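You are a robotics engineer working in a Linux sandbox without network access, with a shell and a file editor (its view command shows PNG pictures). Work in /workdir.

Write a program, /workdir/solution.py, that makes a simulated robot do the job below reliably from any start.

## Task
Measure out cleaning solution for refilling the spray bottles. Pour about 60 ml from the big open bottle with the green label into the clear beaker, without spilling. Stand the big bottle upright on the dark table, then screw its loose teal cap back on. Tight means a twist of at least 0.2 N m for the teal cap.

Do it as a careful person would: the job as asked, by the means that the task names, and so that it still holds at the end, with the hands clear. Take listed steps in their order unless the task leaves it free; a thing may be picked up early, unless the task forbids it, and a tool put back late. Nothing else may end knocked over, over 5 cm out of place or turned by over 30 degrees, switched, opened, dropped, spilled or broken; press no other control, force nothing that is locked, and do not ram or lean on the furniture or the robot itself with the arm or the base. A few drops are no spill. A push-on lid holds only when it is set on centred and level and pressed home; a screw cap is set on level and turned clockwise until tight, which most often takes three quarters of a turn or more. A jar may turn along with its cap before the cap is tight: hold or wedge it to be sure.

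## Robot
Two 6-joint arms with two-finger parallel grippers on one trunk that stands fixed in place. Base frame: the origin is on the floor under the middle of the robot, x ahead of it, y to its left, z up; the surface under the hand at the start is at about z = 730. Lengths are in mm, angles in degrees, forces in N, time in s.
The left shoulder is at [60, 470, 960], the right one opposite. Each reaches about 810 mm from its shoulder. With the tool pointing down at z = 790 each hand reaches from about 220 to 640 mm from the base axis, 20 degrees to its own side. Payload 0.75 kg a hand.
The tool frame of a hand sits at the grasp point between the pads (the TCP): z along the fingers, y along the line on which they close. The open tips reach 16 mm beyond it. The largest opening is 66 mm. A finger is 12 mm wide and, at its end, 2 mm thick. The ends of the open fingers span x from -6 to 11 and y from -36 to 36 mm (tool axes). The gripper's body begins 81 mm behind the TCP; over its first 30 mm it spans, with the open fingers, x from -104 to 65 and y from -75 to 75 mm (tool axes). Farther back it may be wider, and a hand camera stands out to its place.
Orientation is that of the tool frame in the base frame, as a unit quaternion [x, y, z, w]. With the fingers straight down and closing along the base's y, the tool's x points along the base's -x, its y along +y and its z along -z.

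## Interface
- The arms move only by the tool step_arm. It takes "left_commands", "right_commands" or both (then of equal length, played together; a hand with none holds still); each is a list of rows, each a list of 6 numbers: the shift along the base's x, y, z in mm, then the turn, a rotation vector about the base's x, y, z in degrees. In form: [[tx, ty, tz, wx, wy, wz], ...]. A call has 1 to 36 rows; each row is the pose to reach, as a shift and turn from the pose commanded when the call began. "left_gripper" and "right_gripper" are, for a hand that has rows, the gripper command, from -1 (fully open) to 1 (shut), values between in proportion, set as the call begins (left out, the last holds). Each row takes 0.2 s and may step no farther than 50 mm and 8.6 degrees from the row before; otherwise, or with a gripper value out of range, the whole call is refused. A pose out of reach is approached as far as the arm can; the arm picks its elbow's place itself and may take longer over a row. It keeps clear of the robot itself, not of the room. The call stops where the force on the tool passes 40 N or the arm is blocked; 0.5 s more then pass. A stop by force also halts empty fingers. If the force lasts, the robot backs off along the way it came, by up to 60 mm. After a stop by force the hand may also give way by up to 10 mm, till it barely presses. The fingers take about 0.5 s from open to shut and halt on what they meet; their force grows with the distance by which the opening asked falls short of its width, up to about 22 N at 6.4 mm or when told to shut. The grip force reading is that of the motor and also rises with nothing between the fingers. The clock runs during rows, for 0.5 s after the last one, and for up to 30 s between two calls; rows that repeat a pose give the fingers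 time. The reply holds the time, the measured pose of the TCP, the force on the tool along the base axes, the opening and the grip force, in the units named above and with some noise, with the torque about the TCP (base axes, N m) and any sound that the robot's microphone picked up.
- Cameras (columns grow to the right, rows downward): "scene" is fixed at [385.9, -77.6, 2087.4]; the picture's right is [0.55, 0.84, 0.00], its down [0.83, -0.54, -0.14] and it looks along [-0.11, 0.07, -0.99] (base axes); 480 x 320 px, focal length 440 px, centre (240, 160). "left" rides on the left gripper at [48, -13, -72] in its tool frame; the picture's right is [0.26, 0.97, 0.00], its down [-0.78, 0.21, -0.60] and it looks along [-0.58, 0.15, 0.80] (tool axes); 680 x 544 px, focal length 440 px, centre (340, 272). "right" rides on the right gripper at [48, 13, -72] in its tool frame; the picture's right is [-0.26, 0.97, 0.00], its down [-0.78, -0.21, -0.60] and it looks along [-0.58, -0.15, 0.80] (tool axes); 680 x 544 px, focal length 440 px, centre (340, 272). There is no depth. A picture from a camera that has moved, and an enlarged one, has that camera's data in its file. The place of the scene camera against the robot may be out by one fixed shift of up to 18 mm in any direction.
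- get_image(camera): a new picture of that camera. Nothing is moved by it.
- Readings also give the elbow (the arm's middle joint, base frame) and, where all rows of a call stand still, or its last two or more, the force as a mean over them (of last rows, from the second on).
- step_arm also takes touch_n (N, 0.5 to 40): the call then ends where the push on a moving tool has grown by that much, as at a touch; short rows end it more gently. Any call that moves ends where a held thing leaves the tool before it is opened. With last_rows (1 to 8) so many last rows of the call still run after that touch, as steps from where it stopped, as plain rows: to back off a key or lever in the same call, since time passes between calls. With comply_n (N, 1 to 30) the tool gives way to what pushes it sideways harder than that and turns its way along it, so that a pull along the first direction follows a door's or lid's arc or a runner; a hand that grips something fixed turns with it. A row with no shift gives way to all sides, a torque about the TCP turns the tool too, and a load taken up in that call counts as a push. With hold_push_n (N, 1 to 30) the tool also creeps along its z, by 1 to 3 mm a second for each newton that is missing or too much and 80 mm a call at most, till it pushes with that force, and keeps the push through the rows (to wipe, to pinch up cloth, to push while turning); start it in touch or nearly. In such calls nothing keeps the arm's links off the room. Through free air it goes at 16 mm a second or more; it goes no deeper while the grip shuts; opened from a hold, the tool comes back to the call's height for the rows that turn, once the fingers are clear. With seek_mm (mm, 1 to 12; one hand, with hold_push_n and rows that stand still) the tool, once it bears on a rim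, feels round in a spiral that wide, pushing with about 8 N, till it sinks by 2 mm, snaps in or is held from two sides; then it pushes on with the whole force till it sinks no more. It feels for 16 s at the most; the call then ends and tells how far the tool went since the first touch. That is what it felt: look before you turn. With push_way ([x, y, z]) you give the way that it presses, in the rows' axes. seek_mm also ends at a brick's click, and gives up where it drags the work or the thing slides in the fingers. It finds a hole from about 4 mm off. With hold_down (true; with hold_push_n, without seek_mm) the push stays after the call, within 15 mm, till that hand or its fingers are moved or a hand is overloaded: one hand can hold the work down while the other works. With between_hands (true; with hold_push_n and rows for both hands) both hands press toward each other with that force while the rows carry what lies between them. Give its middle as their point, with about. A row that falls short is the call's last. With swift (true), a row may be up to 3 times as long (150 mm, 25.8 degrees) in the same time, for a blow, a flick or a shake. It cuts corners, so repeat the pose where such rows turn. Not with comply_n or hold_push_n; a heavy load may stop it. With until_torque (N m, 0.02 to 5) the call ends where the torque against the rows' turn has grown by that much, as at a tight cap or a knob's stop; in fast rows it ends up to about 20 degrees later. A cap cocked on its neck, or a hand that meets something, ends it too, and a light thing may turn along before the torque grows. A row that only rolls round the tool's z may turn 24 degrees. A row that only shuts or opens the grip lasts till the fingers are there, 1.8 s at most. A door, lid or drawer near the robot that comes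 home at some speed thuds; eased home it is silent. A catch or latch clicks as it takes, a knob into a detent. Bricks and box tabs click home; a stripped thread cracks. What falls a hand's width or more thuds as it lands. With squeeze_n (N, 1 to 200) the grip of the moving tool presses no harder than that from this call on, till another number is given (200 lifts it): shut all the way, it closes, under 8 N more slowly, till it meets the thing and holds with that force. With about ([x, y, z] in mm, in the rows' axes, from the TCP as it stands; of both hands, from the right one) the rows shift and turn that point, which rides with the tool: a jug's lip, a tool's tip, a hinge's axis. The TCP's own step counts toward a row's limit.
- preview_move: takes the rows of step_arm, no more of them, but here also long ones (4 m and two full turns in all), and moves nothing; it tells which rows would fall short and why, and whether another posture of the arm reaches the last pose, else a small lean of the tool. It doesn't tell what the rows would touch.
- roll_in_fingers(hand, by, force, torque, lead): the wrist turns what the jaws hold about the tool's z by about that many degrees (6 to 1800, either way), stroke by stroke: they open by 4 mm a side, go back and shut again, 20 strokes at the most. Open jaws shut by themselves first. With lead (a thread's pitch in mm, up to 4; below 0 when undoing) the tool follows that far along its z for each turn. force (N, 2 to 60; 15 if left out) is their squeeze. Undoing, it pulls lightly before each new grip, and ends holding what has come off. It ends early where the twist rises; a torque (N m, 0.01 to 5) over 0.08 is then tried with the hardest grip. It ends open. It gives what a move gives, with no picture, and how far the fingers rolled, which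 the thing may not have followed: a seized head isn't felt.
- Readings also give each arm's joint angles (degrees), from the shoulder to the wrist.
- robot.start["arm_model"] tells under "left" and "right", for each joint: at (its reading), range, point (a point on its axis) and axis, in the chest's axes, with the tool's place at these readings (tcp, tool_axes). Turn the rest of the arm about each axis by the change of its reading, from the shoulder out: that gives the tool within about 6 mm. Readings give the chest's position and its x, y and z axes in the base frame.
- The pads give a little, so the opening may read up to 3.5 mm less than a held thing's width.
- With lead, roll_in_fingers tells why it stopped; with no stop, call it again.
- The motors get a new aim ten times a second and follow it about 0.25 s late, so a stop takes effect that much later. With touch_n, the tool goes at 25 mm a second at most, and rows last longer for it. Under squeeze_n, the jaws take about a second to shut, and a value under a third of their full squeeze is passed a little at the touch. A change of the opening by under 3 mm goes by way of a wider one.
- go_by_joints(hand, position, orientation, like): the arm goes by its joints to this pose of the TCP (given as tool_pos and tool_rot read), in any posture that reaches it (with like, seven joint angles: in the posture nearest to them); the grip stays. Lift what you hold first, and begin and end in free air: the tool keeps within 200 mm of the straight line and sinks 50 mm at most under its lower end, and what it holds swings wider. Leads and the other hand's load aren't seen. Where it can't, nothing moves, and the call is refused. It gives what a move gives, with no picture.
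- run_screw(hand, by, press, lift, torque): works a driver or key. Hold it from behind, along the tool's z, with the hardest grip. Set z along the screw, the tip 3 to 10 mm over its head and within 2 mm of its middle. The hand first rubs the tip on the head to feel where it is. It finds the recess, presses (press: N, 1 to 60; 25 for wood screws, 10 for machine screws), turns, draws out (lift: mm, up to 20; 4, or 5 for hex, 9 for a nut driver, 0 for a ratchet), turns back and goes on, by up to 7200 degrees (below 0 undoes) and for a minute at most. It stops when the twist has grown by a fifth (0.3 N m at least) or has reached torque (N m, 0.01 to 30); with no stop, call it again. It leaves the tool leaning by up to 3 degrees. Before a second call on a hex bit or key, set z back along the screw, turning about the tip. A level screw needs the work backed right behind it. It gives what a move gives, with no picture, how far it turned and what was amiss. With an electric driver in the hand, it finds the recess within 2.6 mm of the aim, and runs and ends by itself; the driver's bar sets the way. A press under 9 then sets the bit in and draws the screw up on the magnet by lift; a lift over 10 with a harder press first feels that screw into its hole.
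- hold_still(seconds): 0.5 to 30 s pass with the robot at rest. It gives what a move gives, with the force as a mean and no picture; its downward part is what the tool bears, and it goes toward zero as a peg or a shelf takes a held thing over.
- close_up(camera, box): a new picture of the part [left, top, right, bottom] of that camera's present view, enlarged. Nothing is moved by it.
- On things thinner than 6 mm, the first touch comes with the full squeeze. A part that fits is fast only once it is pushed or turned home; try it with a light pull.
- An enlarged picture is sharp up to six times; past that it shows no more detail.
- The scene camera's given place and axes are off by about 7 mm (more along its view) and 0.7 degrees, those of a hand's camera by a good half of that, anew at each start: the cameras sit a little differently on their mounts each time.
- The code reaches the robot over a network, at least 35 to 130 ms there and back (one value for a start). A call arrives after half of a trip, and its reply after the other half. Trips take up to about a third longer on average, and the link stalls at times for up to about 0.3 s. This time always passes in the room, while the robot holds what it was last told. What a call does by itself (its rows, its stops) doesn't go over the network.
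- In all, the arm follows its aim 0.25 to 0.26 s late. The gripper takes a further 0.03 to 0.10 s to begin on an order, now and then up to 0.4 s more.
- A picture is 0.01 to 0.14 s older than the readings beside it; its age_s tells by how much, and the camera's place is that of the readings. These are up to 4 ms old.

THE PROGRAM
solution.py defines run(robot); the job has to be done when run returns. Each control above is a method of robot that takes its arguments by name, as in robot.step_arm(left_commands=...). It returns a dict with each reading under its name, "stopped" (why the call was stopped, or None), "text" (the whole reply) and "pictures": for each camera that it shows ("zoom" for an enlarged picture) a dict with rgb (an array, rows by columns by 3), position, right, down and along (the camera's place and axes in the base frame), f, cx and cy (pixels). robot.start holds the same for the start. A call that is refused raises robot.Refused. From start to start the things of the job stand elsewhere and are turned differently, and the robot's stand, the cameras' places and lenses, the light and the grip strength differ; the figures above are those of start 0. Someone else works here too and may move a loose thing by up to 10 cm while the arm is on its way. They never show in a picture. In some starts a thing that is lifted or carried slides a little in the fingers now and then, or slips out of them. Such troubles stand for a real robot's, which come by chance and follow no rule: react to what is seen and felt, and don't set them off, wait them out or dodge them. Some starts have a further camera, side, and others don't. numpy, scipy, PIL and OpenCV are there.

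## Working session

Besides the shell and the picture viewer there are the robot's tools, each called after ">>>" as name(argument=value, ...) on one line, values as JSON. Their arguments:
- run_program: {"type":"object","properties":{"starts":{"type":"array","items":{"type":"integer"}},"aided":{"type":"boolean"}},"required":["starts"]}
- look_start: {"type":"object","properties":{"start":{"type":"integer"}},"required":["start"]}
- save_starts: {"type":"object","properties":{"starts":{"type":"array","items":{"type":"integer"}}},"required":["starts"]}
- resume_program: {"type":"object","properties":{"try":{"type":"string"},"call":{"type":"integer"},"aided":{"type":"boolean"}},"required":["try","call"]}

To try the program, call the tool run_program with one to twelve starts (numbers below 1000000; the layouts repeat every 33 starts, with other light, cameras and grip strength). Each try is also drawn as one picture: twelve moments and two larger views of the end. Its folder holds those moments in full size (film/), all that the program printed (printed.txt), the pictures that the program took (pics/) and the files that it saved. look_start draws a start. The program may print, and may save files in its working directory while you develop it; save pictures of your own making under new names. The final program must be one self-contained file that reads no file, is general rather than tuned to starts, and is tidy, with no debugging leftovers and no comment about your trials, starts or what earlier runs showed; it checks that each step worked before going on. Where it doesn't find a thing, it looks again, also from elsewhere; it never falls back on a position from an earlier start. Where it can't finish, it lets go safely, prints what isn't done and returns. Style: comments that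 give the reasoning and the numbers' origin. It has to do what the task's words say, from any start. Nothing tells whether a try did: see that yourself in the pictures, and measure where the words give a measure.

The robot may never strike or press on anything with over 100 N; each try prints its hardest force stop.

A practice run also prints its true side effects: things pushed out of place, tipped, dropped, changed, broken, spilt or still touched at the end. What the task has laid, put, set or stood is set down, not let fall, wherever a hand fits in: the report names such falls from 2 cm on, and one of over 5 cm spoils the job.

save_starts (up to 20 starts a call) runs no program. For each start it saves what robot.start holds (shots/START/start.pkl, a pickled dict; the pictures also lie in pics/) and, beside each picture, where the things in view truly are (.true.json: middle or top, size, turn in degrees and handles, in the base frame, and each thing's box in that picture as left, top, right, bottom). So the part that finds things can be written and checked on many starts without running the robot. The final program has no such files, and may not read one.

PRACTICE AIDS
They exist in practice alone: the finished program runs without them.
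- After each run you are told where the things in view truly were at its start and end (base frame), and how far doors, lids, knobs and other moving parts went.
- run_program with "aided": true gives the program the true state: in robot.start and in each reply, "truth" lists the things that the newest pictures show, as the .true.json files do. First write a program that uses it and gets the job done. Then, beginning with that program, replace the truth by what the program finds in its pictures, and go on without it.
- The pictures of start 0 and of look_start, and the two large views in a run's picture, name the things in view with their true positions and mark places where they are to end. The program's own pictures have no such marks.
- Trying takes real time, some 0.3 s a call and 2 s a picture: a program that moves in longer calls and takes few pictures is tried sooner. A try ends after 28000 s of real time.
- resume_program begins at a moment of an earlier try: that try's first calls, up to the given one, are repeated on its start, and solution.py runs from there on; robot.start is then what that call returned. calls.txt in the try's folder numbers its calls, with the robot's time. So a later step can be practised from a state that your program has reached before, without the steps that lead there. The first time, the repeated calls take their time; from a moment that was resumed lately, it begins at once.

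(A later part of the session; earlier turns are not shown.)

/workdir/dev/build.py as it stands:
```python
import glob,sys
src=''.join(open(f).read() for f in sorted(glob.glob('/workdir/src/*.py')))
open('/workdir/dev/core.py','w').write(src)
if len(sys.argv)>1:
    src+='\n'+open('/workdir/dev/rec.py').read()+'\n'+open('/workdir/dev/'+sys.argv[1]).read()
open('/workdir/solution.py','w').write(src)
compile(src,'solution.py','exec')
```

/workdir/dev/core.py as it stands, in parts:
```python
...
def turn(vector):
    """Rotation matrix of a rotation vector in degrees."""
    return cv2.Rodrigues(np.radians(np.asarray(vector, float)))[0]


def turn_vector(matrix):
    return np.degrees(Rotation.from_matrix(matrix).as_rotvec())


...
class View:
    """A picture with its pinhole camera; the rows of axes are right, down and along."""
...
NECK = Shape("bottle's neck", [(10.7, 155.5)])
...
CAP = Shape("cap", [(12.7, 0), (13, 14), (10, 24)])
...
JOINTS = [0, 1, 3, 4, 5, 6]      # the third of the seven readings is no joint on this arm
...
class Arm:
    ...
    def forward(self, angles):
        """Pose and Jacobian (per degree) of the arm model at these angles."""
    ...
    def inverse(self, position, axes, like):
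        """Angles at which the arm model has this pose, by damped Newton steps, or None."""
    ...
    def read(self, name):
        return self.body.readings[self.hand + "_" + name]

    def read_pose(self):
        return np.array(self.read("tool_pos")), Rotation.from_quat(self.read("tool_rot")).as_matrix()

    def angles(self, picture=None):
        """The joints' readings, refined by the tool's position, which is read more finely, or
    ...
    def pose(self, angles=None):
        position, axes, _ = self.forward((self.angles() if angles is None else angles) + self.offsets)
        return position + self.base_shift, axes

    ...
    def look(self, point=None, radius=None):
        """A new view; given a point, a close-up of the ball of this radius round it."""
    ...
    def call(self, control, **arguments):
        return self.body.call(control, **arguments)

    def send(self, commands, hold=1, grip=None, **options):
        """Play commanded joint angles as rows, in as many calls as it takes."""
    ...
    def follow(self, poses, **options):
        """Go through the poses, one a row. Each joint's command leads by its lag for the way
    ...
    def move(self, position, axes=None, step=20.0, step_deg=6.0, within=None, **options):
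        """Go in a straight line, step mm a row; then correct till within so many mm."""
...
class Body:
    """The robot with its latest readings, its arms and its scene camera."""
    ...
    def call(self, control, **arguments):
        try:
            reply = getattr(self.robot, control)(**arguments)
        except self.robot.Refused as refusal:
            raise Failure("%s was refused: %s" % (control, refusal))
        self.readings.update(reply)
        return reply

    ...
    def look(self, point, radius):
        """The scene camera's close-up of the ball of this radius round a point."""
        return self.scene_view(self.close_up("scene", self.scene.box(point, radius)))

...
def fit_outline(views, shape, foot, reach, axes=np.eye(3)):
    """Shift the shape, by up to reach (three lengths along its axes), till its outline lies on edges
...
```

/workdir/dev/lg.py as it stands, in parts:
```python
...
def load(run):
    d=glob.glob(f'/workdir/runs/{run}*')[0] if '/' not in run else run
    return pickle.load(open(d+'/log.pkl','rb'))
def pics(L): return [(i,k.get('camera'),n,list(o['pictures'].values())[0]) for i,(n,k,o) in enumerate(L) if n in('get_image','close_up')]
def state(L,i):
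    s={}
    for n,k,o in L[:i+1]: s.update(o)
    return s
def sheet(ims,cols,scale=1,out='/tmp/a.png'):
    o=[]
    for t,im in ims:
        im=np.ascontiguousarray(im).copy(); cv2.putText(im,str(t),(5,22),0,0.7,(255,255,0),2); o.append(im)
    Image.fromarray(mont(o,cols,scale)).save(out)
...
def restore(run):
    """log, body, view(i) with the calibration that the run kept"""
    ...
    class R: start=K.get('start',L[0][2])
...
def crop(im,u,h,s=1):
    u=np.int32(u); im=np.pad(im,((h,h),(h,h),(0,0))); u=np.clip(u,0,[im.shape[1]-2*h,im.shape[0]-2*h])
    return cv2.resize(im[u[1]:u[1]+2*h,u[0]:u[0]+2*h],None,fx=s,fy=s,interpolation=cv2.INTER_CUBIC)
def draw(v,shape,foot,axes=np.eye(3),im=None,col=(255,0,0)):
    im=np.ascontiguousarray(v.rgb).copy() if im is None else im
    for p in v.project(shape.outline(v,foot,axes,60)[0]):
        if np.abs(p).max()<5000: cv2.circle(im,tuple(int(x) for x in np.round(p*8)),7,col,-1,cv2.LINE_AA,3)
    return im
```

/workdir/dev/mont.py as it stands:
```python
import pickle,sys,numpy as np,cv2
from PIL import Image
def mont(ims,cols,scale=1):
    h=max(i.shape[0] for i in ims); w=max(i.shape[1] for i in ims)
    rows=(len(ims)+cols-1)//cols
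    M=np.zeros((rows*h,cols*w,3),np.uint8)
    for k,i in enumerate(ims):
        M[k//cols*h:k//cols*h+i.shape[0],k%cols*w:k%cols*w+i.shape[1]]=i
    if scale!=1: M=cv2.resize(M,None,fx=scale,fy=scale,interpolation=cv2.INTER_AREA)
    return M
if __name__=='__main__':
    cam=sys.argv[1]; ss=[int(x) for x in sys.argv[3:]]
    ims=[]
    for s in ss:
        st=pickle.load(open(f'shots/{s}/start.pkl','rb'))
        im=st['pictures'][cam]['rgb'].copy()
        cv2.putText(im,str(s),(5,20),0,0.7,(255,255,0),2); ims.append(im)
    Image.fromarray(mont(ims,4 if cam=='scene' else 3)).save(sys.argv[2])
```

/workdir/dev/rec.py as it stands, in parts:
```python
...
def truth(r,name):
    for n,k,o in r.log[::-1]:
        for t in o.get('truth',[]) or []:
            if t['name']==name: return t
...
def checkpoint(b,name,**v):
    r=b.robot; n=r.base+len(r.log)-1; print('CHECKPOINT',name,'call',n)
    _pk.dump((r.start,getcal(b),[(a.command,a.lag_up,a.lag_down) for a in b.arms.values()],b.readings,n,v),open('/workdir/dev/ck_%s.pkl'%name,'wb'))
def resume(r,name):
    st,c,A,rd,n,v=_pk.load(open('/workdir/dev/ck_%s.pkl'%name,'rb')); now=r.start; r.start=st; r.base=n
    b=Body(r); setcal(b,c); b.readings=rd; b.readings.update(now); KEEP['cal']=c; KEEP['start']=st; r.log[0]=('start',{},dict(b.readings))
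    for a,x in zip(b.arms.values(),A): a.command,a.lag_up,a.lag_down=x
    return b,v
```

```bash
cd /workdir && head -14 runs/015_start22/printed.txt; python3 dev/lg.py 015_start22; cat > dev/t.py <<'EOF'
from lg import *
from core import *
L,b,view=restore('015_start22')
N=np.array([360.9,-26,730.])
ims=[]
for i in (70,80,88,93,97,106,114):
    v=view(i); ims.append((i,cv2.resize(draw(v,NECK,N),(600,480))))
P=[i for i,c,n,p in pics(L) if n=='close_up' and c=='right'][:2]
for i in P: ims.append((i,cv2.resize(view(i).rgb,(600,480))))
sheet(ims,3,0.95)
EOF
python3 dev/t.py
```

```text
{'bottle': array([359.5, -29.5, 730. ]), 'cap': array([ 394. , -200.5,  730. ]), 'beaker': array([530.5,  74. , 730. ])}
scene # 3 bottle [359.69 -25.61 730.  ] [0.19 3.89 0.  ] 0.92
scene # 4 cap [ 394.37 -199.39  730.  ] [0.37 1.11 0.  ] 0.74
side r t 9.9 # 7 [ 354.2 -190.9  760.1] q [ 54.  30.   0. 118. -52.  34. 114.] F [-6.5, -6.8, 6.3] w 66.1
side r t 19.2 # 11 [ 396.1 -239.9  758.1] q [  20.   32.    0.  114.   52.   39. -114.] F [-8.7, -2.3, 6.1] w 66.1
80 # 20 cap [ 394.26 -197.39  730.  ] [-0.11  2.    0.  ] 0.62
 r t 33.5 # 20 [ 394.5 -199.5  809.9] q [37. 29.  0. 99.  3. 55. 39.] F [-2.6, -1.1, -9.6] w 66.1
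50 # 27 cap [ 394.37 -197.39  730.  ] [0.11 0.   0.  ] 0.61
 r t 40.6 # 27 [ 394.7 -197.   779.7] q [ 38.  32.   0. 100.   3.  50.  40.] F [-10.3, -8.6, 2.8] w 66.1
30 # 34 cap [ 394.37 -196.89  730.  ] [0.  0.5 0. ] 0.59
 r t 48.3 # 34 [ 395.3 -197.7  760.4] q [ 37.  35.   0. 100.   3.  48.  40.] F [3.5, 3.5, 3.9] w 66.1
 r t 50.6 # 35 [ 396.4 -197.   750.4] q [38. 37.  0. 99.  3. 47. 40.] F [-5.9, -5.9, 4.7] w 66.1
in tool [ 2.05  0.12 20.42]
shut r t 52.2 # 36 [ 397.3 -195.8  750.5] q [38. 37.  0. 99.  3. 47. 40.] F [-5.4, -5.5, 4.2] w 24.5
3sz 4sz 7rz 11rz 20r 27r 34r 37r 39r 48l 55l 62l 67l 69l 70sz 71sz 80rz 81r 88rz 89r 93rz 94r 97rz 98r 106rz 107r 114rz 115r 122r 123l
```

View /tmp/a.png

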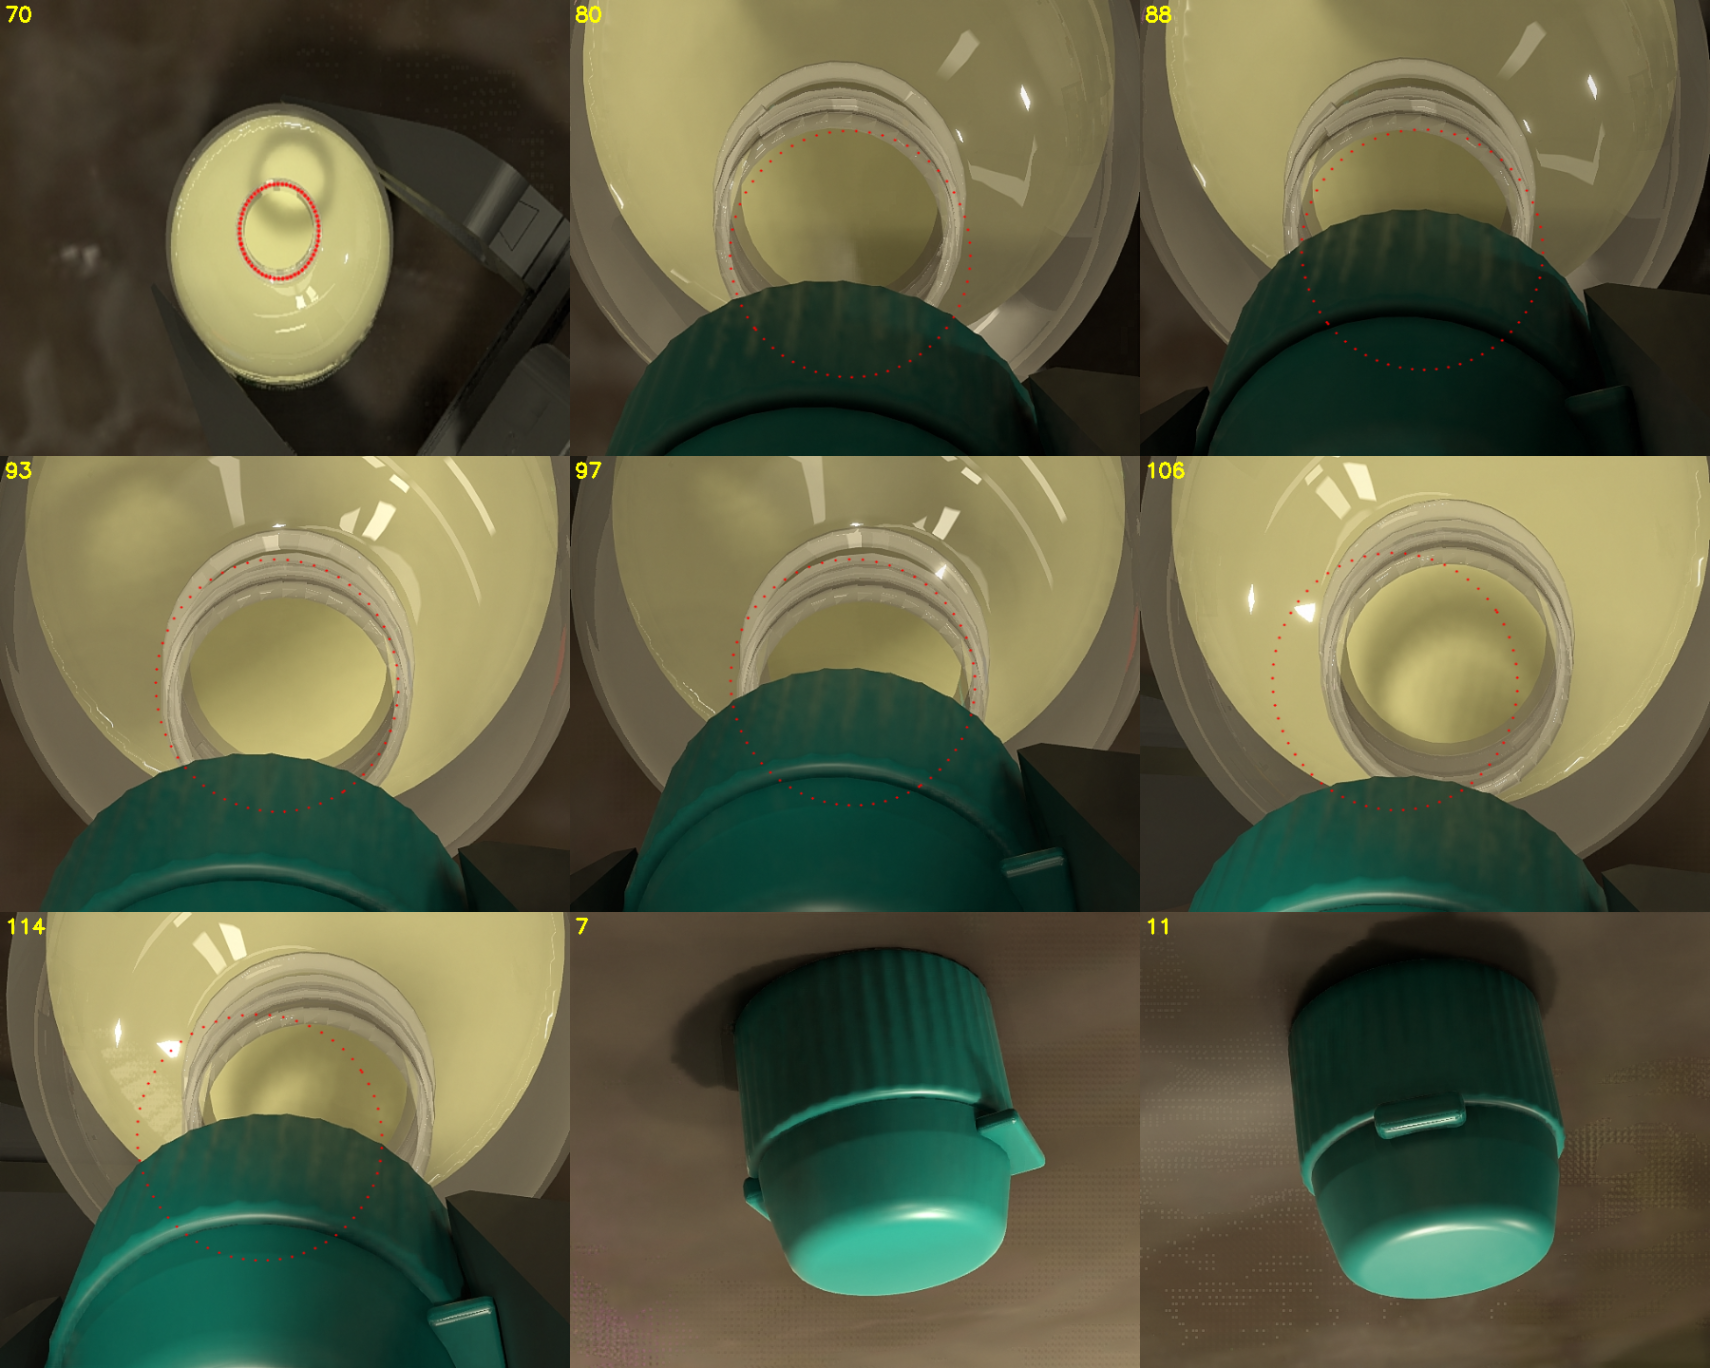

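```bash
cd /workdir && cat > dev/t.py <<'EOF'
from lg import *
from core import *
L,b,view=restore('015_start22'); l,R=b.arms['left'],b.arms['right']
last=None
for i in range(68,124):
    b.readings=state(L,i); p=l.pose()[0]
    if last is None or np.linalg.norm(p-last)>0.3: print(i,L[i][0],b.readings['time_s'],p,l.read('width'),l.read('wrist_force'),[t['centre'] for t in b.readings.get('truth',[]) if t['name']=='solution bottle']); last=p
for i in (39,81,89,94,98,107,115,122):
    v=view(i); p,A=R.pose(); c,s=fit_outline([v],CAP,p+A@[2,0,20],(4,2,4),A*[-1,1,-1]); print(i,(c-p)@A,round(s,2),c,R.read('width'),[(t['centre'],t['tilt']) for t in b.readings.get('truth',[]) if t['name']in('solution bottle','teal cap')])
print(R.offsets,R.camera_place,R.given_mount[0],R.base_shift)
for i in list(range(13,20))+list(range(49,55)):
    b.readings=state(L,i); a=R if i<30 else l; k=L[i][1]; print(i,a.pose()[0],a.angles(),np.array(k.get(a.hand+'_commands',[[0]]))[-1])
EOF
python3 dev/t.py
```

```text
68 step_arm 95.7 [363.95 -31.27 807.46] 58.8 [-7.1, 11.6, 9.1] [[358.0, -26.0, 808.0]]
72 step_arm 99.2 [364.26 -31.79 807.35] 58.8 [-4.6, 9.6, 6.6] [[359.0, -27.0, 808.0]]
74 step_arm 102.7 [364.36 -32.1  807.35] 58.8 [-3.5, 6.4, 7.1] [[359.0, -27.0, 808.0]]
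78 step_arm 106.9 [364.48 -32.59 807.34] 58.8 [-3.2, 5.7, 5.7] [[359.0, -27.0, 808.0]]
86 step_arm 114.4 [364.58 -32.9  807.35] 58.8 [-2.4, 3.6, 5.3] [[359.0, -28.0, 808.0]]
103 step_arm 134.1 [364.8  -33.12 807.43] 58.8 [-1.0, 1.9, 4.1] [[359.0, -28.0, 808.0]]
39 [ 2.89  0.44 20.22] 0.67 [ 390.92 -195.89  770.72] 24.5 [([358.0, -26.0, 808.0], 0), ([387.0, -198.0, 781.0], 0)]
81 [ 4.22  0.   20.44] 0.72 [359.57 -28.81 943.67] 24.4 [([359.0, -27.0, 808.0], 0), ([357.0, -28.0, 952.0], 1)]
89 [ 4.    0.   20.44] 0.7 [360.07 -27.23 918.39] 24.4 [([359.0, -28.0, 808.0], 0), ([358.0, -27.0, 927.0], 1)]
94 [ 2.    0.67 20.44] 0.68 [360.38 -26.21 945.66] 24.4 [([359.0, -28.0, 808.0], 0), ([357.0, -27.0, 955.0], 1)]
98 [ 1.78  0.44 20.44] 0.7 [361.15 -26.14 920.3 ] 24.6 [([359.0, -28.0, 808.0], 0), ([357.0, -27.0, 930.0], 1)]
107 [ 2.44  2.89 20.22] 0.67 [361.52 -27.85 947.85] 24.7 [([359.0, -28.0, 808.0], 0), ([355.0, -27.0, 957.0], 2)]
115 [ 2.44  2.67 20.67] 0.65 [362.87 -26.57 921.02] 24.7 [([359.0, -28.0, 808.0], 0), ([357.0, -26.0, 930.0], 2)]
122 [ 2.22  2.67 20.89] 0.55 [365.53 -28.33 889.59] 24.7 [([359.0, -28.0, 808.0], 0), ([360.0, -28.0, 899.0], 3)]
[ 1.55 -0.05  0.    0.53 -2.9  -3.04 -0.67] [ 39.54  12.04 -63.74] [ 47.37  10.89 -71.14] [-0.25 -0.34  0.52]
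13 [ 392.43 -200.66  933.6 ] [37.3  16.77  0.   91.7   3.3  73.72 39.18] [0]
14 [ 394.31 -197.72  809.56] [37.55 28.89  0.   98.78  3.1  55.2  39.38] [   0.36   -1.4  -129.8    -1.22    0.6    -0.87]
15 [ 393.67 -199.01  808.62] [37.5  28.72  0.   99.33  3.   54.66 39.59] [ 4.59  0.59 14.3   1.19 -1.79 -0.3 ]
16 [ 394.25 -200.74  810.42] [37.31 28.5   0.   99.3   2.91 55.06 39.4 ] [ 4.21  1.94  4.84  0.29 -0.45  0.35]
17 [ 394.95 -198.21  810.95] [37.38 28.45  0.   99.26  3.27 54.56 39.6 ] [ -4.55   1.51 -14.5   -0.61   1.43  -0.29]
18 [ 394.69 -198.49  809.64] [37.43 28.64  0.   99.22  3.12 54.6  39.5 ] [ 0.11 -1.51 -0.98 -0.48  0.03  0.52]
19 [ 394.52 -199.5   809.91] [37.39 28.62  0.   99.19  2.98 54.89 39.28] [ 5.01  0.63 15.42  1.02 -1.57 -0.17]
49 [334.62  16.89 809.27] [ 60.21  44.89   0.   119.75  -2.2  -65.59  -2.71] [ 22.77 -41.57   3.26  -0.36  -0.7   -0.03]
50 [332.74  16.43 807.59] [ 60.31  45.06   0.   119.77  -2.51 -65.61  -2.9 ] [-3.7   4.76 -4.59  0.62  0.21 -0.14]
51 [334.17  17.61 807.27] [ 60.29  45.07   0.   119.81  -2.   -65.6   -2.81] [ 0.82  0.54  0.42 -0.43  0.6   0.38]
52 [332.56  17.19 808.27] [ 60.28  45.05   0.   119.95  -2.51 -66.04  -2.71] [ 2.19 -5.72 23.14 -1.95 -1.85 -0.32]
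53 [335.12  16.61 809.76] [ 60.26  45.     0.   119.64  -1.97 -65.89  -2.89] [ 3.25 -4.23  2.91 -0.28 -0.25  0.24]
54 [332.65  18.26 805.69] [ 60.32  45.01   0.   120.04  -2.21 -65.3   -2.49] [ -6.19  10.01 -28.4    2.89   2.32  -0.12]
```

```bash
cd /workdir && cat >> dev/lg.py <<'EOF'
def commands(L,b,hand):
    """per moving call: index, commanded angles, readings, friction torques"""
    import core
    from scipy.spatial.transform import Rotation
    a=b.arms[hand]; cmd=None; out=[]; st={}
    for i,(n,k,o) in enumerate(L):
        st.update(o); b.readings=st
        if n=='go_by_joints' and k['hand']==hand: cmd=np.array(k['like'])
        elif n=='step_arm' and hand+'_commands' in k and cmd is not None and not o['stopped']:
            for row in k[hand+'_commands'][:1]: p,A,_=a.forward(cmd)
            for row in k[hand+'_commands']: cmd=a.inverse(p+row[:3],core.turn(row[3:])@A,cmd)
        else: continue
        q=a.angles(); J=a.forward(q)[2]
        tau=np.degrees(J[:3]).T@np.array(a.read('wrist_force'))/1000+J[3:].T@np.array(a.read('torque'))
        out.append((i,cmd.copy(),q,tau,st['time_s']))
    return out
EOF
cat > dev/t.py <<'EOF'
from lg import *
from core import *
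L,b,view=restore('015_start22')
for hand,rg in(('right',(13,36)),('left',(41,69))):
    last=None
    for i,c,q,tau,t in commands(L,b,hand):
        if rg[0]<=i<rg[1] and last is not None: print(i,'dq',(q-last)[JOINTS],'lag',(c-q)[JOINTS],'tau',tau[JOINTS])
        last=q
ims=[(i,crop(view(i).rgb,(340,230),130,2)) for i in (89,98,115)]
sheet(ims,3)
EOF
python3 dev/t.py
```

```text
13 dq [ 17.3    2.52 -20.28 -35.3   20.54 134.38] lag [ 0.18 -0.1  -1.05 -0.08  0.35  0.27] tau [-0.22  1.66  5.8  -0.18  3.04  0.02]
14 dq [  0.25  12.12   7.08  -0.2  -18.52   0.2 ] lag [ 0.02 -0.3   0.4  -0.01 -0.4   0.15] tau [-0.69 -2.69 -2.62 -0.09 -0.41  0.08]
15 dq [-0.05 -0.17  0.54 -0.09 -0.55  0.2 ] lag [-0.18 -2.29  0.27 -0.07 -0.27  0.08] tau [-0.07 -0.23 -5.24  0.17 -3.12  0.03]
16 dq [-0.19 -0.22 -0.03 -0.09  0.41 -0.19] lag [-0.11 -2.18 -0.64 -0.05 -0.14 -0.14] tau [ 0.71  3.    1.47  0.13 -0.06 -0.03]
17 dq [ 0.07 -0.05 -0.04  0.36 -0.5   0.2 ] lag [ 0.17 -0.14 -0.7   0.09 -0.04 -0.01] tau [-0.05 -0.12  3.16 -0.12  2.32 -0.04]
18 dq [ 0.05  0.2  -0.04 -0.16  0.04 -0.1 ] lag [ 0.12 -0.18 -0.72 -0.23  0.15 -0.13] tau [-0.22  0.85  4.44 -0.01  2.4   0.09]
19 dq [-0.04 -0.02 -0.03 -0.14  0.29 -0.22] lag [-0.11 -2.19 -0.71 -0.27  0.05  0.1 ] tau [0.26 4.06 2.82 0.13 0.04 0.04]
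21 dq [ 0.06  3.87  0.38 -0.01 -4.    0.21] lag [ 0.32 -0.26  0.22 -0.3  -0.27  0.22] tau [-0.29 -3.46 -3.61 -0.1  -0.86  0.  ]
22 dq [ 0.36 -0.05  0.   -0.24 -0.21  0.53] lag [ 0.11 -2.28 -0.76 -0.06 -0.3  -0.07] tau [-0.5   3.71  2.57 -0.38  0.66 -0.07]
23 dq [-0.04 -0.02 -0.17 -0.05  0.01 -0.13] lag [-0.28 -2.28 -0.64  0.34 -0.35 -0.29] tau [ 0.02  3.62  2.91 -0.14  0.85 -0.03]
24 dq [-0.29 -0.14  0.28  0.51 -0.39 -0.3 ] lag [-0.16 -2.15  0.06  0.08 -0.01 -0.15] tau [ 0.01  0.31 -5.04  0.11 -3.3  -0.01]
25 dq [ 0.04  0.14 -0.07 -0.18  0.05  0.11] lag [ 0.19 -0.26 -0.74 -0.14  0.28 -0.05] tau [-0.71  1.52  5.66 -0.3   2.93  0.03]
26 dq [ 0.14  0.01 -0.04 -0.14  0.13 -0.02] lag [ 0.12 -0.27 -0.79 -0.07  0.44 -0.  ] tau [-0.19  0.79  4.35 -0.03  2.28  0.05]
28 dq [ 0.01  2.55  0.01  0.02 -2.29 -0.08] lag [ 0.04 -0.22  0.09 -0.03 -0.26  0.1 ] tau [-0.34 -2.26 -1.49  0.01  0.08  0.05]
29 dq [ 0.    0.19 -0.02 -0.01 -0.34  0.18] lag [-0.25 -0.36  0.15  0.14 -0.16 -0.08] tau [ 0.38 -2.58 -2.43  0.24 -0.4   0.  ]
30 dq [-0.19 -0.06  0.11  0.31  0.41 -0.4 ] lag [-0.15 -2.37  0.09 -0.12  0.13  0.17] tau [ 0.29  0.96 -2.94  0.07 -2.51 -0.03]
31 dq [ 0.13 -0.17 -0.02 -0.48 -0.52  0.51] lag [ 0.09 -2.28 -0.82  0.11  0.05 -0.02] tau [-0.03  3.68  2.19  0.06  0.38  0.06]
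32 dq [-0.04 -0.02 -0.07  0.09  0.03 -0.2 ] lag [-0.14 -0.26 -0.78  0.25  0.31 -0.01] tau [ 0.57 -0.43  1.64  0.08  1.45 -0.02]
33 dq [-0.14  0.04  0.06  0.37  0.16 -0.01] lag [ 0.01 -0.19  0.07  0.02  0.33  0.01] tau [ 0.27 -2.79 -2.96  0.07 -1.09 -0.03]
35 dq [ 0.08  1.59 -0.56 -0.29 -0.86  0.08] lag [ 0.21 -0.34 -0.37  0.09 -0.33 -0.01] tau [-0.47  0.13  2.9  -0.1   2.1   0.08]
41 dq [  59.8    26.69   32.4    -2.12 -140.65   -3.23] lag [ 0.16  0.04  0.21 -0.04 -0.72  0.04] tau [-0.82 -3.19 -3.6   0.21 -1.23 -0.05]
42 dq [  0.26  38.53  -7.6   -0.18 -29.93   0.01] lag [ 0.04 -0.34 -0.56  0.06  0.    0.12] tau [ 0.2  -4.26  0.42 -0.1  -1.74  0.05]
43 dq [-0.1  -0.26  0.03  0.21  0.43 -0.01] lag [-0.15 -2.38  0.3  -0.01  0.01  0.19] tau [ 0.38  6.47  0.68 -0.16  2.78 -0.04]
44 dq [-0.07  0.    0.05 -0.12 -0.09  0.21] lag [-0.1  -0.23  0.41 -0.09 -0.13  0.06] tau [-0.23 -2.42 -2.91  0.13 -0.81  0.03]
45 dq [-0.01  0.05  0.07  0.   -0.04 -0.  ] lag [ 0.22 -0.16  0.45 -0.08 -0.22 -0.22] tau [-0.36 -3.12 -3.12  0.17 -1.15  0.02]
46 dq [-0.03  0.    0.05 -0.01  0.01 -0.01] lag [ 0.31 -0.1   0.44 -0.06 -0.32 -0.34] tau [ 0.23 -1.98 -2.16 -0.01 -0.86  0.05]
47 dq [0.02 0.04 0.01 0.02 0.02 0.01] lag [ 0.38 -0.07  0.42 -0.07 -0.44 -0.46] tau [ 0.76 -2.03 -2.3  -0.21 -0.84  0.02]
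49 dq [ 0.04  1.57 -8.97  0.08  7.2  -0.02] lag [ 0.47  0.09 -0.5  -0.09 -0.14 -0.6 ] tau [-0.49 -4.02  0.53  0.09 -2.03 -0.04]
50 dq [ 0.1   0.18  0.02 -0.3  -0.02 -0.19] lag [ 0.46  0.07  0.53  0.19 -0.67 -0.54] tau [ 0.18 -2.8  -2.93  0.05 -0.77  0.03]
51 dq [-0.02  0.01  0.04  0.51  0.01  0.1 ] lag [ 0.47  0.04  0.53 -0.04 -0.81  0.02] tau [ 0.05 -3.12 -3.   -0.07 -0.75 -0.1 ]
52 dq [-0.   -0.02  0.14 -0.51 -0.43  0.1 ] lag [ 0.49 -2.39  0.39  0.24 -0.51 -0.68] tau [0.14 5.52 1.2  0.05 2.55 0.02]
53 dq [-0.02 -0.05 -0.31  0.53  0.15 -0.18] lag [ 0.52 -2.34 -0.32 -0.02  0.01 -0.64] tau [ 0.22  5.8   4.74 -0.17  1.73 -0.01]
54 dq [ 0.06  0.02  0.4  -0.24  0.58  0.4 ] lag [ 0.44  0.1   0.3  -0.03 -0.42 -0.34] tau [ 0.88 -2.49 -2.75 -0.23 -1.04  0.03]
56 dq [-0.05  1.04 -4.19  0.03  2.58 -0.21] lag [ 0.45  0.14 -0.55 -0.1  -0.3  -0.79] tau [-0.07 -3.25  1.13 -0.04 -1.7   0.01]
57 dq [ 0.02  0.11 -0.24 -0.    0.11  0.  ] lag [ 0.43  0.07 -0.54 -0.1  -0.29 -0.95] tau [-0.59 -3.03  1.36  0.1  -1.65 -0.03]
58 dq [-0.03 -0.09  0.   -0.41  0.11 -0.5 ] lag [ 0.44 -2.37 -0.53  0.25 -0.39 -0.6 ] tau [ 0.8   6.07  3.85 -0.22  2.34  0.06]
59 dq [-0.    0.11 -0.1   0.32 -0.3   0.42] lag [ 0.46 -0.01 -0.42  0.28 -0.31 -0.41] tau [-0.21 -3.77  0.08 -0.01 -1.24 -0.05]
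60 dq [-0.02 -0.16  0.02 -0.    0.08  0.08] lag [ 0.5  -2.28  0.22  0.31 -0.17 -0.75] tau [0.33 6.83 1.29 0.02 2.48 0.09]
61 dq [ 0.01  0.04 -0.05  0.01  0.22 -0.11] lag [ 0.47  0.04  0.35  0.33 -0.27 -0.79] tau [ 0.41 -3.11 -2.01 -0.14 -1.22 -0.04]
63 dq [-0.04  0.64 -2.18 -0.04  1.6  -0.09] lag [ 0.53  0.07 -0.49  0.38 -0.33 -0.74] tau [ 0.18 -4.17  0.64 -0.08 -2.03  0.03]
64 dq [-0.02  0.77 -2.36  0.01  1.6  -0.  ] lag [ 0.6   0.   -0.41  0.41 -0.33 -0.68] tau [-0.48 -3.81  0.95  0.08 -1.89 -0.01]
65 dq [-0.    0.69 -2.27 -0.01  1.6  -0.02] lag [ 0.67 -0.03 -0.44  0.46 -0.28 -0.61] tau [-0.45 -3.46  1.09  0.03 -1.71 -0.04]
66 dq [ 0.12  0.74 -2.    0.61  1.12 -0.06] lag [ 0.42 -0.19 -0.4  -0.1  -0.02 -0.28] tau [-0.52 -3.93  0.71  0.04 -1.85 -0.09]
68 dq [ 0.02  0.   -0.11  0.    0.18 -0.01] lag [ 0.4  -0.19 -0.29 -0.1  -0.2  -0.27] tau [ 0.34 -3.56  0.92 -0.12 -1.66  0.01]
```

View /tmp/a.png

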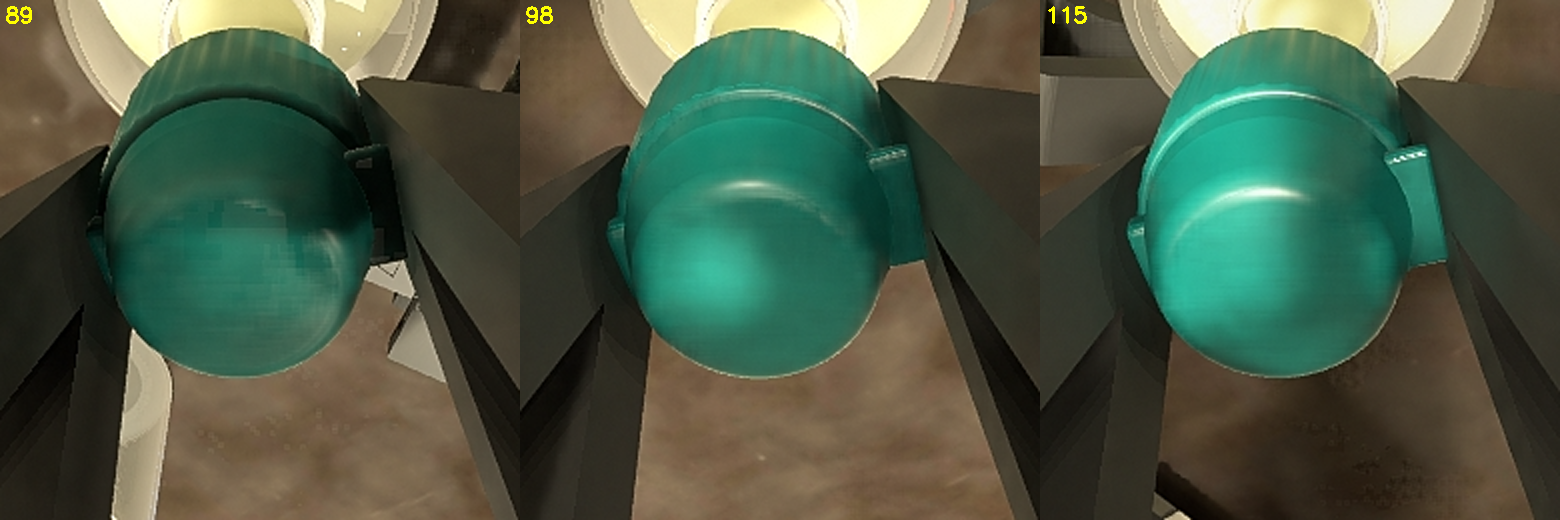

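```bash
cd /workdir && cat > dev/t.py <<'EOF'
from lg import *
from core import *
for run,idx in(('015_start22',(7,20,39,81,89,98,115,122)),('012_start33',None)):
    L=load(run)
    class R: start=L[0][2]
    b=Body(R); a=b.arms['right']
    for i,c,n,p in pics(L):
        if c!='right' or (idx and i not in idx): continue
        b.readings=state(L,i); P,A=a.read_pose(); v=View(p); f=a.forward(np.array(a.read('joint angles')))
        print(i,(v.position-P)@A,turn_vector((v.axes@A).T@a.given_mount[1]),'fk',f[0]-P,turn_vector(f[1]@A.T),round(a.read('joint angles')[6]),p.get('age_s'))
print(p.keys())
EOF
python3 dev/t.py
cat > dev/e8.py <<'EOF'
def go(r):
    b,v=resume(r,'over'); L,R=b.arms['left'],b.arms['right']
    R.move(R.pose()[0]+[0,0,40]); R.call('hold_still',seconds=3)
    for j,seq in((4,[.1]*6+[-.1]*8+[.3,-.3,.5,-.5]),(5,[.1]*7+[-.1]*9+[.3,-.3,.5,-.5]),(0,[.05]*8+[-.05]*12+[.3,-.3]),(3,[.15]*9+[-.15]*10+[.9,-.9]),(1,[-.3]*10+[.3]*10+[-2.1,2.1,-2.1,2.1])):
        q0=R.angles(); c0=R.command.copy(); out=[]; oth=[]
        for d in seq:
            c=R.command.copy(); c[j]+=d; q1=R.angles(); R.send([c],hold=1); out.append('%.2f>%.2f'%((c-c0)[j],(R.angles()-q0)[j])); e=R.angles()-q1; e[j]=0; oth.append(np.abs(e).max())
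        print(j,' '.join(out),'| others',np.round(oth[-4:],2),(R.angles()-q0)[JOINTS])
EOF
python3 dev/build.py e8.py
```

```text
7 [ 47.8   11.52 -71.12] [-0.1   0.05  0.02] fk [0.25 0.51 0.54] [ 0.11 -0.02  0.02] 114 0.033
20 [ 47.66  11.61 -71.66] [-0.03  0.03  0.07] fk [-0.13  0.1   0.14] [-0.01  0.02 -0.08] 39 0.034
39 [ 47.52  11.49 -71.26] [-0.11 -0.01 -0.04] fk [-0.84  0.29 -0.17] [0.   0.06 0.01] 40 0.045
81 [ 49.45  11.33 -71.37] [-0.07 -0.05 -0.06] fk [ 0.19 -0.36 -0.12] [-0.04  0.06  0.04] -10 0.042
89 [ 49.27  11.23 -71.3 ] [-0.04 -0.13 -0.02] fk [-0.16  0.02  0.11] [ 0.04 -0.07  0.05] -10 0.038
98 [ 46.83  11.5  -71.68] [-0.13  0.02 -0.01] fk [-0.15 -0.19 -0.04] [ 0.   -0.02  0.04] 80 0.03
115 [ 47.33  14.06 -71.32] [0.08 0.06 0.02] fk [-0.28  0.33  0.22] [ 0.08 -0.01  0.01] 170 0.019
122 [ 47.39  14.2  -71.15] [ 0.1  -0.03  0.1 ] fk [0.09 0.15 0.03] [ 0.03  0.01 -0.09] 170 0.046
40 [ 47.16  14.02 -71.45] [-0.13  0.05 -0.1 ] fk [ 0.29 -0.24 -0.22] [-0.01 -0.1   0.02] 45 0.018
43 [ 46.99  12.65 -71.92] [ 0.03  0.03 -0.02] fk [-0.45 -0.07  0.2 ] [-0.08 -0.07  0.  ] 4 0.033
46 [ 47.8   11.63 -71.68] [-0.02  0.17 -0.16] fk [-0.22 -0.25  0.49] [0.   0.02 0.04] -51 0.02
49 [ 47.61  11.45 -71.74] [ 0.02  0.19 -0.  ] fk [ 0.27 -0.17  0.16] [-0.   -0.08 -0.09] -50 0.024
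52 [ 46.82  12.96 -71.61] [-0.02  0.12 -0.07] fk [ 0.1  -0.02 -0.33] [-0.03  0.04  0.01] 38 0.048
55 [ 49.21  11.56 -71.28] [ 0.    0.2  -0.04] fk [ 0.06  0.21 -0.4 ] [ 0.08  0.02 -0.05] -108 0.025
58 [ 47.11  12.16 -71.29] [-0.01  0.11 -0.1 ] fk [-0.1   0.03 -0.05] [ 0.02 -0.05  0.03] 6 0.025
61 [ 48.3   11.49 -71.42] [ 0.05  0.21 -0.04] fk [-0.05 -0.23 -0.18] [0.   0.01 0.03] -48 0.023
dict_keys(['position', 'right', 'down', 'along', 'f', 'cx', 'cy', 'age_s', 'rgb'])
```

>>> resume_program(try="015_start22", call=123)

```text
start 22: the program ran to its end; ended at 268 s after 107 calls; force stops 0; side effects: solution bottle is still touched; solution bottle/cap is still touched; solution bottle flip is still touched; picture: runs/016_start22/film.png
truly, at the start (base frame, mm): solution bottle middle [358.0, -26.0, 808.0], turned -93.0 degrees; lab beaker middle [527.0, 71.0, 777.0], turned 7.0 degrees; dark table top [600.0, 92.0, 730.0], turned 180.0 degrees; flip lid of the solution bottle middle [391.0, -200.0, 750.0], turned to -0.0 degrees (shut 0.0, open 150.0); teal cap middle [391.0, -200.0, 740.0], turned 180.0 degrees; white spray button middle [504.0, -355.0, 839.0], slid to -0.0 (shut 0.0, open 5.0); white spray head middle [504.0, -355.0, 807.0], turned 70.0 degrees
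truly, at the end (base frame, mm): solution bottle middle [359.0, -28.0, 808.0], turned -93.0 degrees; lab beaker middle [527.0, 71.0, 777.0], turned 7.0 degrees; dark table top [600.0, 92.0, 730.0], turned 180.0 degrees; flip lid of the solution bottle middle [359.0, -29.0, 973.0], turned to 0.2 degrees (shut 0.0, open 150.0); teal cap middle [360.0, -28.0, 963.0], turned 65.0 degrees; white spray head middle [504.0, -355.0, 807.0], turned 70.0 degrees; white spray button middle [504.0, -355.0, 839.0], slid to -0.0 (shut 0.0, open 5.0); white-topped spray bottle middle [504.0, -355.0, 777.0], turned 70.0 degrees; pink spray head middle [574.0, -381.0, 805.0], turned -140.0 degrees; pink spray button middle [574.0, -381.0, 837.0], slid to -0.0 (shut 0.0, open 5.0); pink-topped spray bottle middle [574.0, -381.0, 776.0], turned -140.0 degrees; purple spray head middle [630.0, -373.0, 805.0], turned -30.0 degrees; purple spray button middle [630.0, -373.0, 837.0], slid to -0.0 (shut 0.0, open 5.0); purple-topped spray bottle middle [630.0, -373.0, 776.0], turned -30.0 degrees
truly, parts that move: flip lid of the solution bottle turns from 0 (shut) to 150 (open) degrees: -0 at the start, -0 to 0.2 on the way, 0.2 at the end; white spray button slides from 0 (shut) to 5 (open) mm: -0 at the start, -0 to -0 on the way, -0 at the end; green spray button slides from 0 (shut) to 5 (open) mm: -0 at the start, -0 to -0 on the way, -0 at the end; dip tube of the green head turns from -32 (shut) to 32 (open) degrees: -0.1 at the start, -0.1 to -0.1 on the way, -0.1 at the end; pink spray button slides from 0 (shut) to 5 (open) mm: -0 at the start, -0 to -0 on the way, -0 at the end; dip tube of the white head turns from -32 (shut) to 32 (open) degrees: -0.1 at the start, -0.1 to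 -0.1 on the way, -0.1 at the end; purple spray button slides from 0 (shut) to 5 (open) mm: -0 at the start, -0 to -0 on the way, -0 at the end; dip tube of the pink head turns from -32 (shut) to 32 (open) degrees: -0.1 at the start, -0.1 to -0.1 on the way, -0.1 at the end
4 0.10>0.00 0.20>-0.01 0.30>0.28 0.40>0.28 0.50>0.28 0.60>0.49 0.50>0.49 0.40>0.49 0.30>0.29 0.20>0.30 0.10>0.30 0.00>0.19 -0.10>0.19 -0.20>0.19 0.10>0.19 -0.20>0.19 0.30>0.23 -0.20>0.11 | others [0.06 0.07 0.03 0.13] [ 0.12 -0.72  0.34  0.11 -0.35  0.02]
5 0.10>0.08 0.20>0.14 0.30>0.15 0.40>0.20 0.50>0.23 0.60>0.25 0.70>0.44 0.60>0.45 0.50>0.49 0.40>0.63 0.30>0.64 0.20>0.66 0.10>0.65 0.00>0.64 -0.10>0.62 -0.20>0.48 0.10>0.27 -0.20>0.27 0.30>0.44 -0.20>0.48 | others [0.05 0.   0.05 0.05] [ 0.05 -0.33 -0.39 -0.29  0.48  0.01]
0 0.05>0.01 0.10>-0.01 0.15>-0.02 0.20>-0.01 0.25>0.07 0.30>0.09 0.35>0.18 0.40>0.25 0.35>0.26 0.30>0.26 0.25>0.25 0.20>0.25 0.15>0.24 0.10>0.18 0.05>0.17 0.00>0.12 -0.05>0.06 -0.10>0.06 -0.15>0.03 -0.20>-0.02 0.10>-0.02 -0.20>-0.03 | others [0.01 0.05 0.02 0.01] [-0.03 -0.24  0.15  0.08 -0.42 -0.12]
3 0.15>0.11 0.30>0.11 0.45>0.52 0.60>0.57 0.75>0.81 0.90>0.84 1.05>1.23 1.20>1.32 1.35>1.33 1.20>1.31 1.05>1.30 0.90>1.28 0.75>0.86 0.60>0.78 0.45>0.55 0.30>0.48 0.15>0.46 0.00>0.11 -0.15>0.09 0.75>0.40 -0.15>0.16 | others [0.05 0.01 0.19 0.03] [-0.16 -0.17  0.16 -0.02 -0.05  0.08]
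1 -0.30>-0.04 -0.60>-0.02 -0.90>-0.07 -1.20>-0.22 -1.50>-0.23 -1.80>-0.33 -2.10>-0.94 -2.40>-0.98 -2.70>-1.35 -3.00>-2.05 -2.70>-2.03 -2.40>-2.07 -2.10>-2.08 -1.80>-2.10 -1.50>-2.11 -1.20>-2.10 -0.90>-1.90 -0.60>-1.81 -0.30>-1.03 0.00>-1.02 -2.10>-1.06 0.00>-0.89 -2.10>-0.92 0.00>-0.89 | others [0.13 0.12 0.11 0.2 ] [ 0.04 -0.89 -0.36  0.03 -0.07  0.01]
```

```bash
cd /workdir
cat > dev/e8.py <<'EOF'
def go(r):
    b,v=resume(r,'over'); L,R=b.arms['left'],b.arms['right']; N,held,A=v['N'],v['held'],v['A']
    def tc(tag=''):
        R.look(); t=truth(r,'teal cap'); u=truth(r,'solution bottle'); p,A=R.pose()
        print(tag,'#',len(r.log)-1,p.round(1),'q7 %.0f'%R.angles()[6],'F',R.read('wrist_force'),'T',R.read('torque')[2],'w',R.read('width'),'cap',np.array(t['centre'])-u['centre'],t['yaw'],t['tilt'],'B',u['yaw'],u['tilt'],[l for l in b.readings['text'].split('\n') if 'sound' in l or 'heard' in l])
    p0=R.pose()[0]; tc()
    for dz in(6,9,12,15,18,21):
        R.follow([(p0+[-1,0,-dz],A)]); tc(str(dz))
    c0=R.command.copy()
    for k in range(12):
        c=R.command.copy(); c[6]-=28
        try: R.send([c],hold=1,until_torque=0.3)
        except Failure as e: print(e); tc('stop'); break
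        tc('turn')
    print(b.readings['text'])
EOF
python3 dev/build.py e8.py
```

```text
(no output)
```

>>> resume_program(try="015_start22", call=123, aided=true)

```text
start 22: the program ran to its end; ended at 162 s after 16 calls; force stops 0; side effects: solution bottle is still touched; solution bottle/cap is still touched; solution bottle flip is still touched; picture: runs/017_start22/film.png
truly, at the start (base frame, mm): solution bottle middle [358.0, -26.0, 808.0], turned -93.0 degrees; lab beaker middle [527.0, 71.0, 777.0], turned 7.0 degrees; dark table top [600.0, 92.0, 730.0], turned 180.0 degrees; flip lid of the solution bottle middle [391.0, -200.0, 750.0], turned to -0.0 degrees (shut 0.0, open 150.0); teal cap middle [391.0, -200.0, 740.0], turned 180.0 degrees; white spray button middle [504.0, -355.0, 839.0], slid to -0.0 (shut 0.0, open 5.0); white spray head middle [504.0, -355.0, 807.0], turned 70.0 degrees
truly, at the end (base frame, mm): solution bottle middle [358.0, -29.0, 808.0], turned -93.0 degrees; lab beaker middle [527.0, 71.0, 777.0], turned 7.0 degrees; dark table top [600.0, 92.0, 730.0], turned 180.0 degrees; flip lid of the solution bottle middle [357.0, -29.0, 897.0], turned to 0.0 degrees (shut 0.0, open 150.0); teal cap middle [357.0, -29.0, 887.0], turned 64.0 degrees; white spray head middle [504.0, -355.0, 807.0], turned 70.0 degrees; white spray button middle [504.0, -355.0, 839.0], slid to -0.0 (shut 0.0, open 5.0); white-topped spray bottle middle [504.0, -355.0, 777.0], turned 70.0 degrees; pink spray head middle [574.0, -381.0, 805.0], turned -140.0 degrees; pink spray button middle [574.0, -381.0, 837.0], slid to -0.0 (shut 0.0, open 5.0); pink-topped spray bottle middle [574.0, -381.0, 776.0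], turned -140.0 degrees; purple spray head middle [630.0, -373.0, 805.0], turned -30.0 degrees; purple spray button middle [630.0, -373.0, 837.0], slid to -0.0 (shut 0.0, open 5.0); purple-topped spray bottle middle [630.0, -373.0, 776.0], turned -30.0 degrees
truly, parts that move: flip lid of the solution bottle turns from 0 (shut) to 150 (open) degrees: -0 at the start, -0 to 1 on the way, 0 at the end; white spray button slides from 0 (shut) to 5 (open) mm: -0 at the start, -0 to -0 on the way, -0 at the end; pink spray button slides from 0 (shut) to 5 (open) mm: -0 at the start, -0 to -0 on the way, -0 at the end; purple spray button slides from 0 (shut) to 5 (open) mm: -0 at the start, -0 to -0 on the way, -0 at the end
 # 1 [362.  -29.3 910.2] q7 170 F [-5.2, -8.0, 1.4] T -0.02 w 24.1 cap [ 0. -2. 92.] 65.0 2 B -93.0 0 []
6 # 3 [361.5 -29.4 905.8] q7 170 F [-8.0, -14.4, 1.5] T 0.04 w 24.1 cap [-1. -2. 88.] 65.0 2 B -93.0 0 []
9 # 5 [361.3 -29.1 905.6] q7 170 F [-8.4, -12.6, 6.3] T 0.03 w 24.1 cap [-1. -2. 88.] 65.0 2 B -93.0 0 []
12 # 7 [361.8 -27.4 905.3] q7 170 F [4.9, 5.1, 18.5] T 0.09 w 24.1 cap [ 0.  0. 87.] 65.0 3 B -93.0 0 []
15 # 9 [361.1 -26.9 896.7] q7 170 F [12.8, 17.3, 22.3] T 0.04 w 24.1 cap [ 0.  0. 79.] 65.0 1 B -93.0 0 []
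18 # 11 [361.1 -26.9 896.7] q7 170 F [10.4, 15.1, 22.2] T 0.02 w 24.1 cap [ 0.  0. 79.] 65.0 1 B -93.0 0 []
21 # 13 [361.3 -26.9 896. ] q7 170 F [13.0, 20.5, 28.5] T 0.05 w 24.1 cap [ 0.  0. 79.] 65.0 1 B -93.0 0 []
the right arm was stopped: stopped in row 3 (right hand): the torque grew by the amount asked; the commanded pose is now the measured one
stop # 16 [360.8 -27.7 895.5] q7 164 F [-3.1, -5.1, 3.3] T 0.01 w 24.1 cap [-1.  0. 79.] 64.0 1 B -93.0 1 []
taken
```

```bash
cd /workdir && python3 - <<'EOF'
import sys; sys.path.insert(0,'dev')
from lg import *
L=load('017_start22'); print(L[14][2]['text'][:900]); print({k:v for k,v in L[14][2].items() if k.startswith('right') or k not in ('text','pictures','truth') and not k.startswith('left')})
EOF
cat > dev/e8.py <<'EOF'
def go(r):
    b,v=resume(r,'over'); L,R=b.arms['left'],b.arms['right']; N,held,A=v['N'],v['held'],v['A']
    def tc(tag=''):
        F,T=R.read('wrist_force'),R.read('torque')[2]; txt=b.readings['text']
        R.look(); t=truth(r,'teal cap'); u=truth(r,'solution bottle'); p,A=R.pose()
        print(tag,p.round(1),'q7 %.0f lag %.1f'%(R.angles()[6],R.command[6]-R.angles()[6]),'F',F,'T',T,'w',R.read('width'),np.array(t['centre'])-u['centre'],t['yaw'],t['tilt'],'B',u['yaw'],u['tilt'],[l for l in txt.split('\n') if 'sound' in l or 'heard' in l])
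    p0=R.pose()[0]
    for dz in(6,9,12,15):
        R.follow([(p0+[-1,0,-dz],A)])
    tc('in'); checkpoint(b,'in',A=A)
    q=R.angles(); R.send([q+(R.lag_up+R.lag_down)/2]); tc('neutral')
    for k in range(14):
        c=R.command.copy(); c[6]-=24
        R.send([c],hold=1)
        tc('turn')
        if abs(R.read('torque')[2])>0.45: break
EOF
python3 dev/build.py e8.py
```

```text
time_s: 161.3
left_tool_pos: [346.3, -44.3, 807.8]
left_tool_rot: [0.412, 0.639, -0.316, 0.568]
left_wrist_force: [-0.7, 1.3, -0.6]
left_torque: [0.03, -0.01, -0.03]
left_width: 58.8
left_gripper_force: 33.0
left_joint angles: [60.4, 49.1, 0.0, 106.1, -1.9, -56.3, -2.9]
left_elbow: [190.0, 238.4, 1113.1]
right_tool_pos: [360.5, -36.1, 897.4]
right_tool_rot: [0.822, 0.569, -0.022, -0.021]
right_wrist_force: [1.7, 0.8, 1.4]
right_torque: [0.12, 0.39, 0.03]
right_width: 24.4
right_gripper_force: 33.0
right_joint angles: [54.1, 39.9, 0.0, 60.6, 3.1, 81.0, 164.2]
right_elbow: [197.8, -277.5, 1150.6]
right joints allow a turn about the tool's z of: [10.0, -340.0]
chest position: [-0.2, 0.2, 960.0]
chest axes: [[1.0, 0.0, 0.0001], [0.0, 1.0, -0.0001], [-0.0001, 0.0001, 1.0]]
stopped in row 3 (right hand): the torque grew by the amount asked; the commanded pose is now the measured one
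{'stopped': 'stopped in row 3 (right hand): the torque grew by the amount asked; the commanded pose is now the measured one', 'time_s': 161.3, 'right_tool_pos': [360.5, -36.1, 897.4], 'right_tool_rot': [0.822, 0.569, -0.022, -0.021], 'right_wrist_force': [1.7, 0.8, 1.4], 'right_torque': [0.12, 0.39, 0.03], 'right_width': 24.4, 'right_gripper_force': 33.0, 'right_joint angles': [54.1, 39.9, 0.0, 60.6, 3.1, 81.0, 164.2], 'right_elbow': [197.8, -277.5, 1150.6], "right joints allow a turn about the tool's z of": [10.0, -340.0], 'chest position': [-0.2, 0.2, 960.0], 'chest axes': [[1.0, 0.0, 0.0001], [0.0, 1.0, -0.0001], [-0.0001, 0.0001, 1.0]], 'stopped in row 3 (right hand)': 'the torque grew by the amount asked; the commanded pose is now the measured one'}
```

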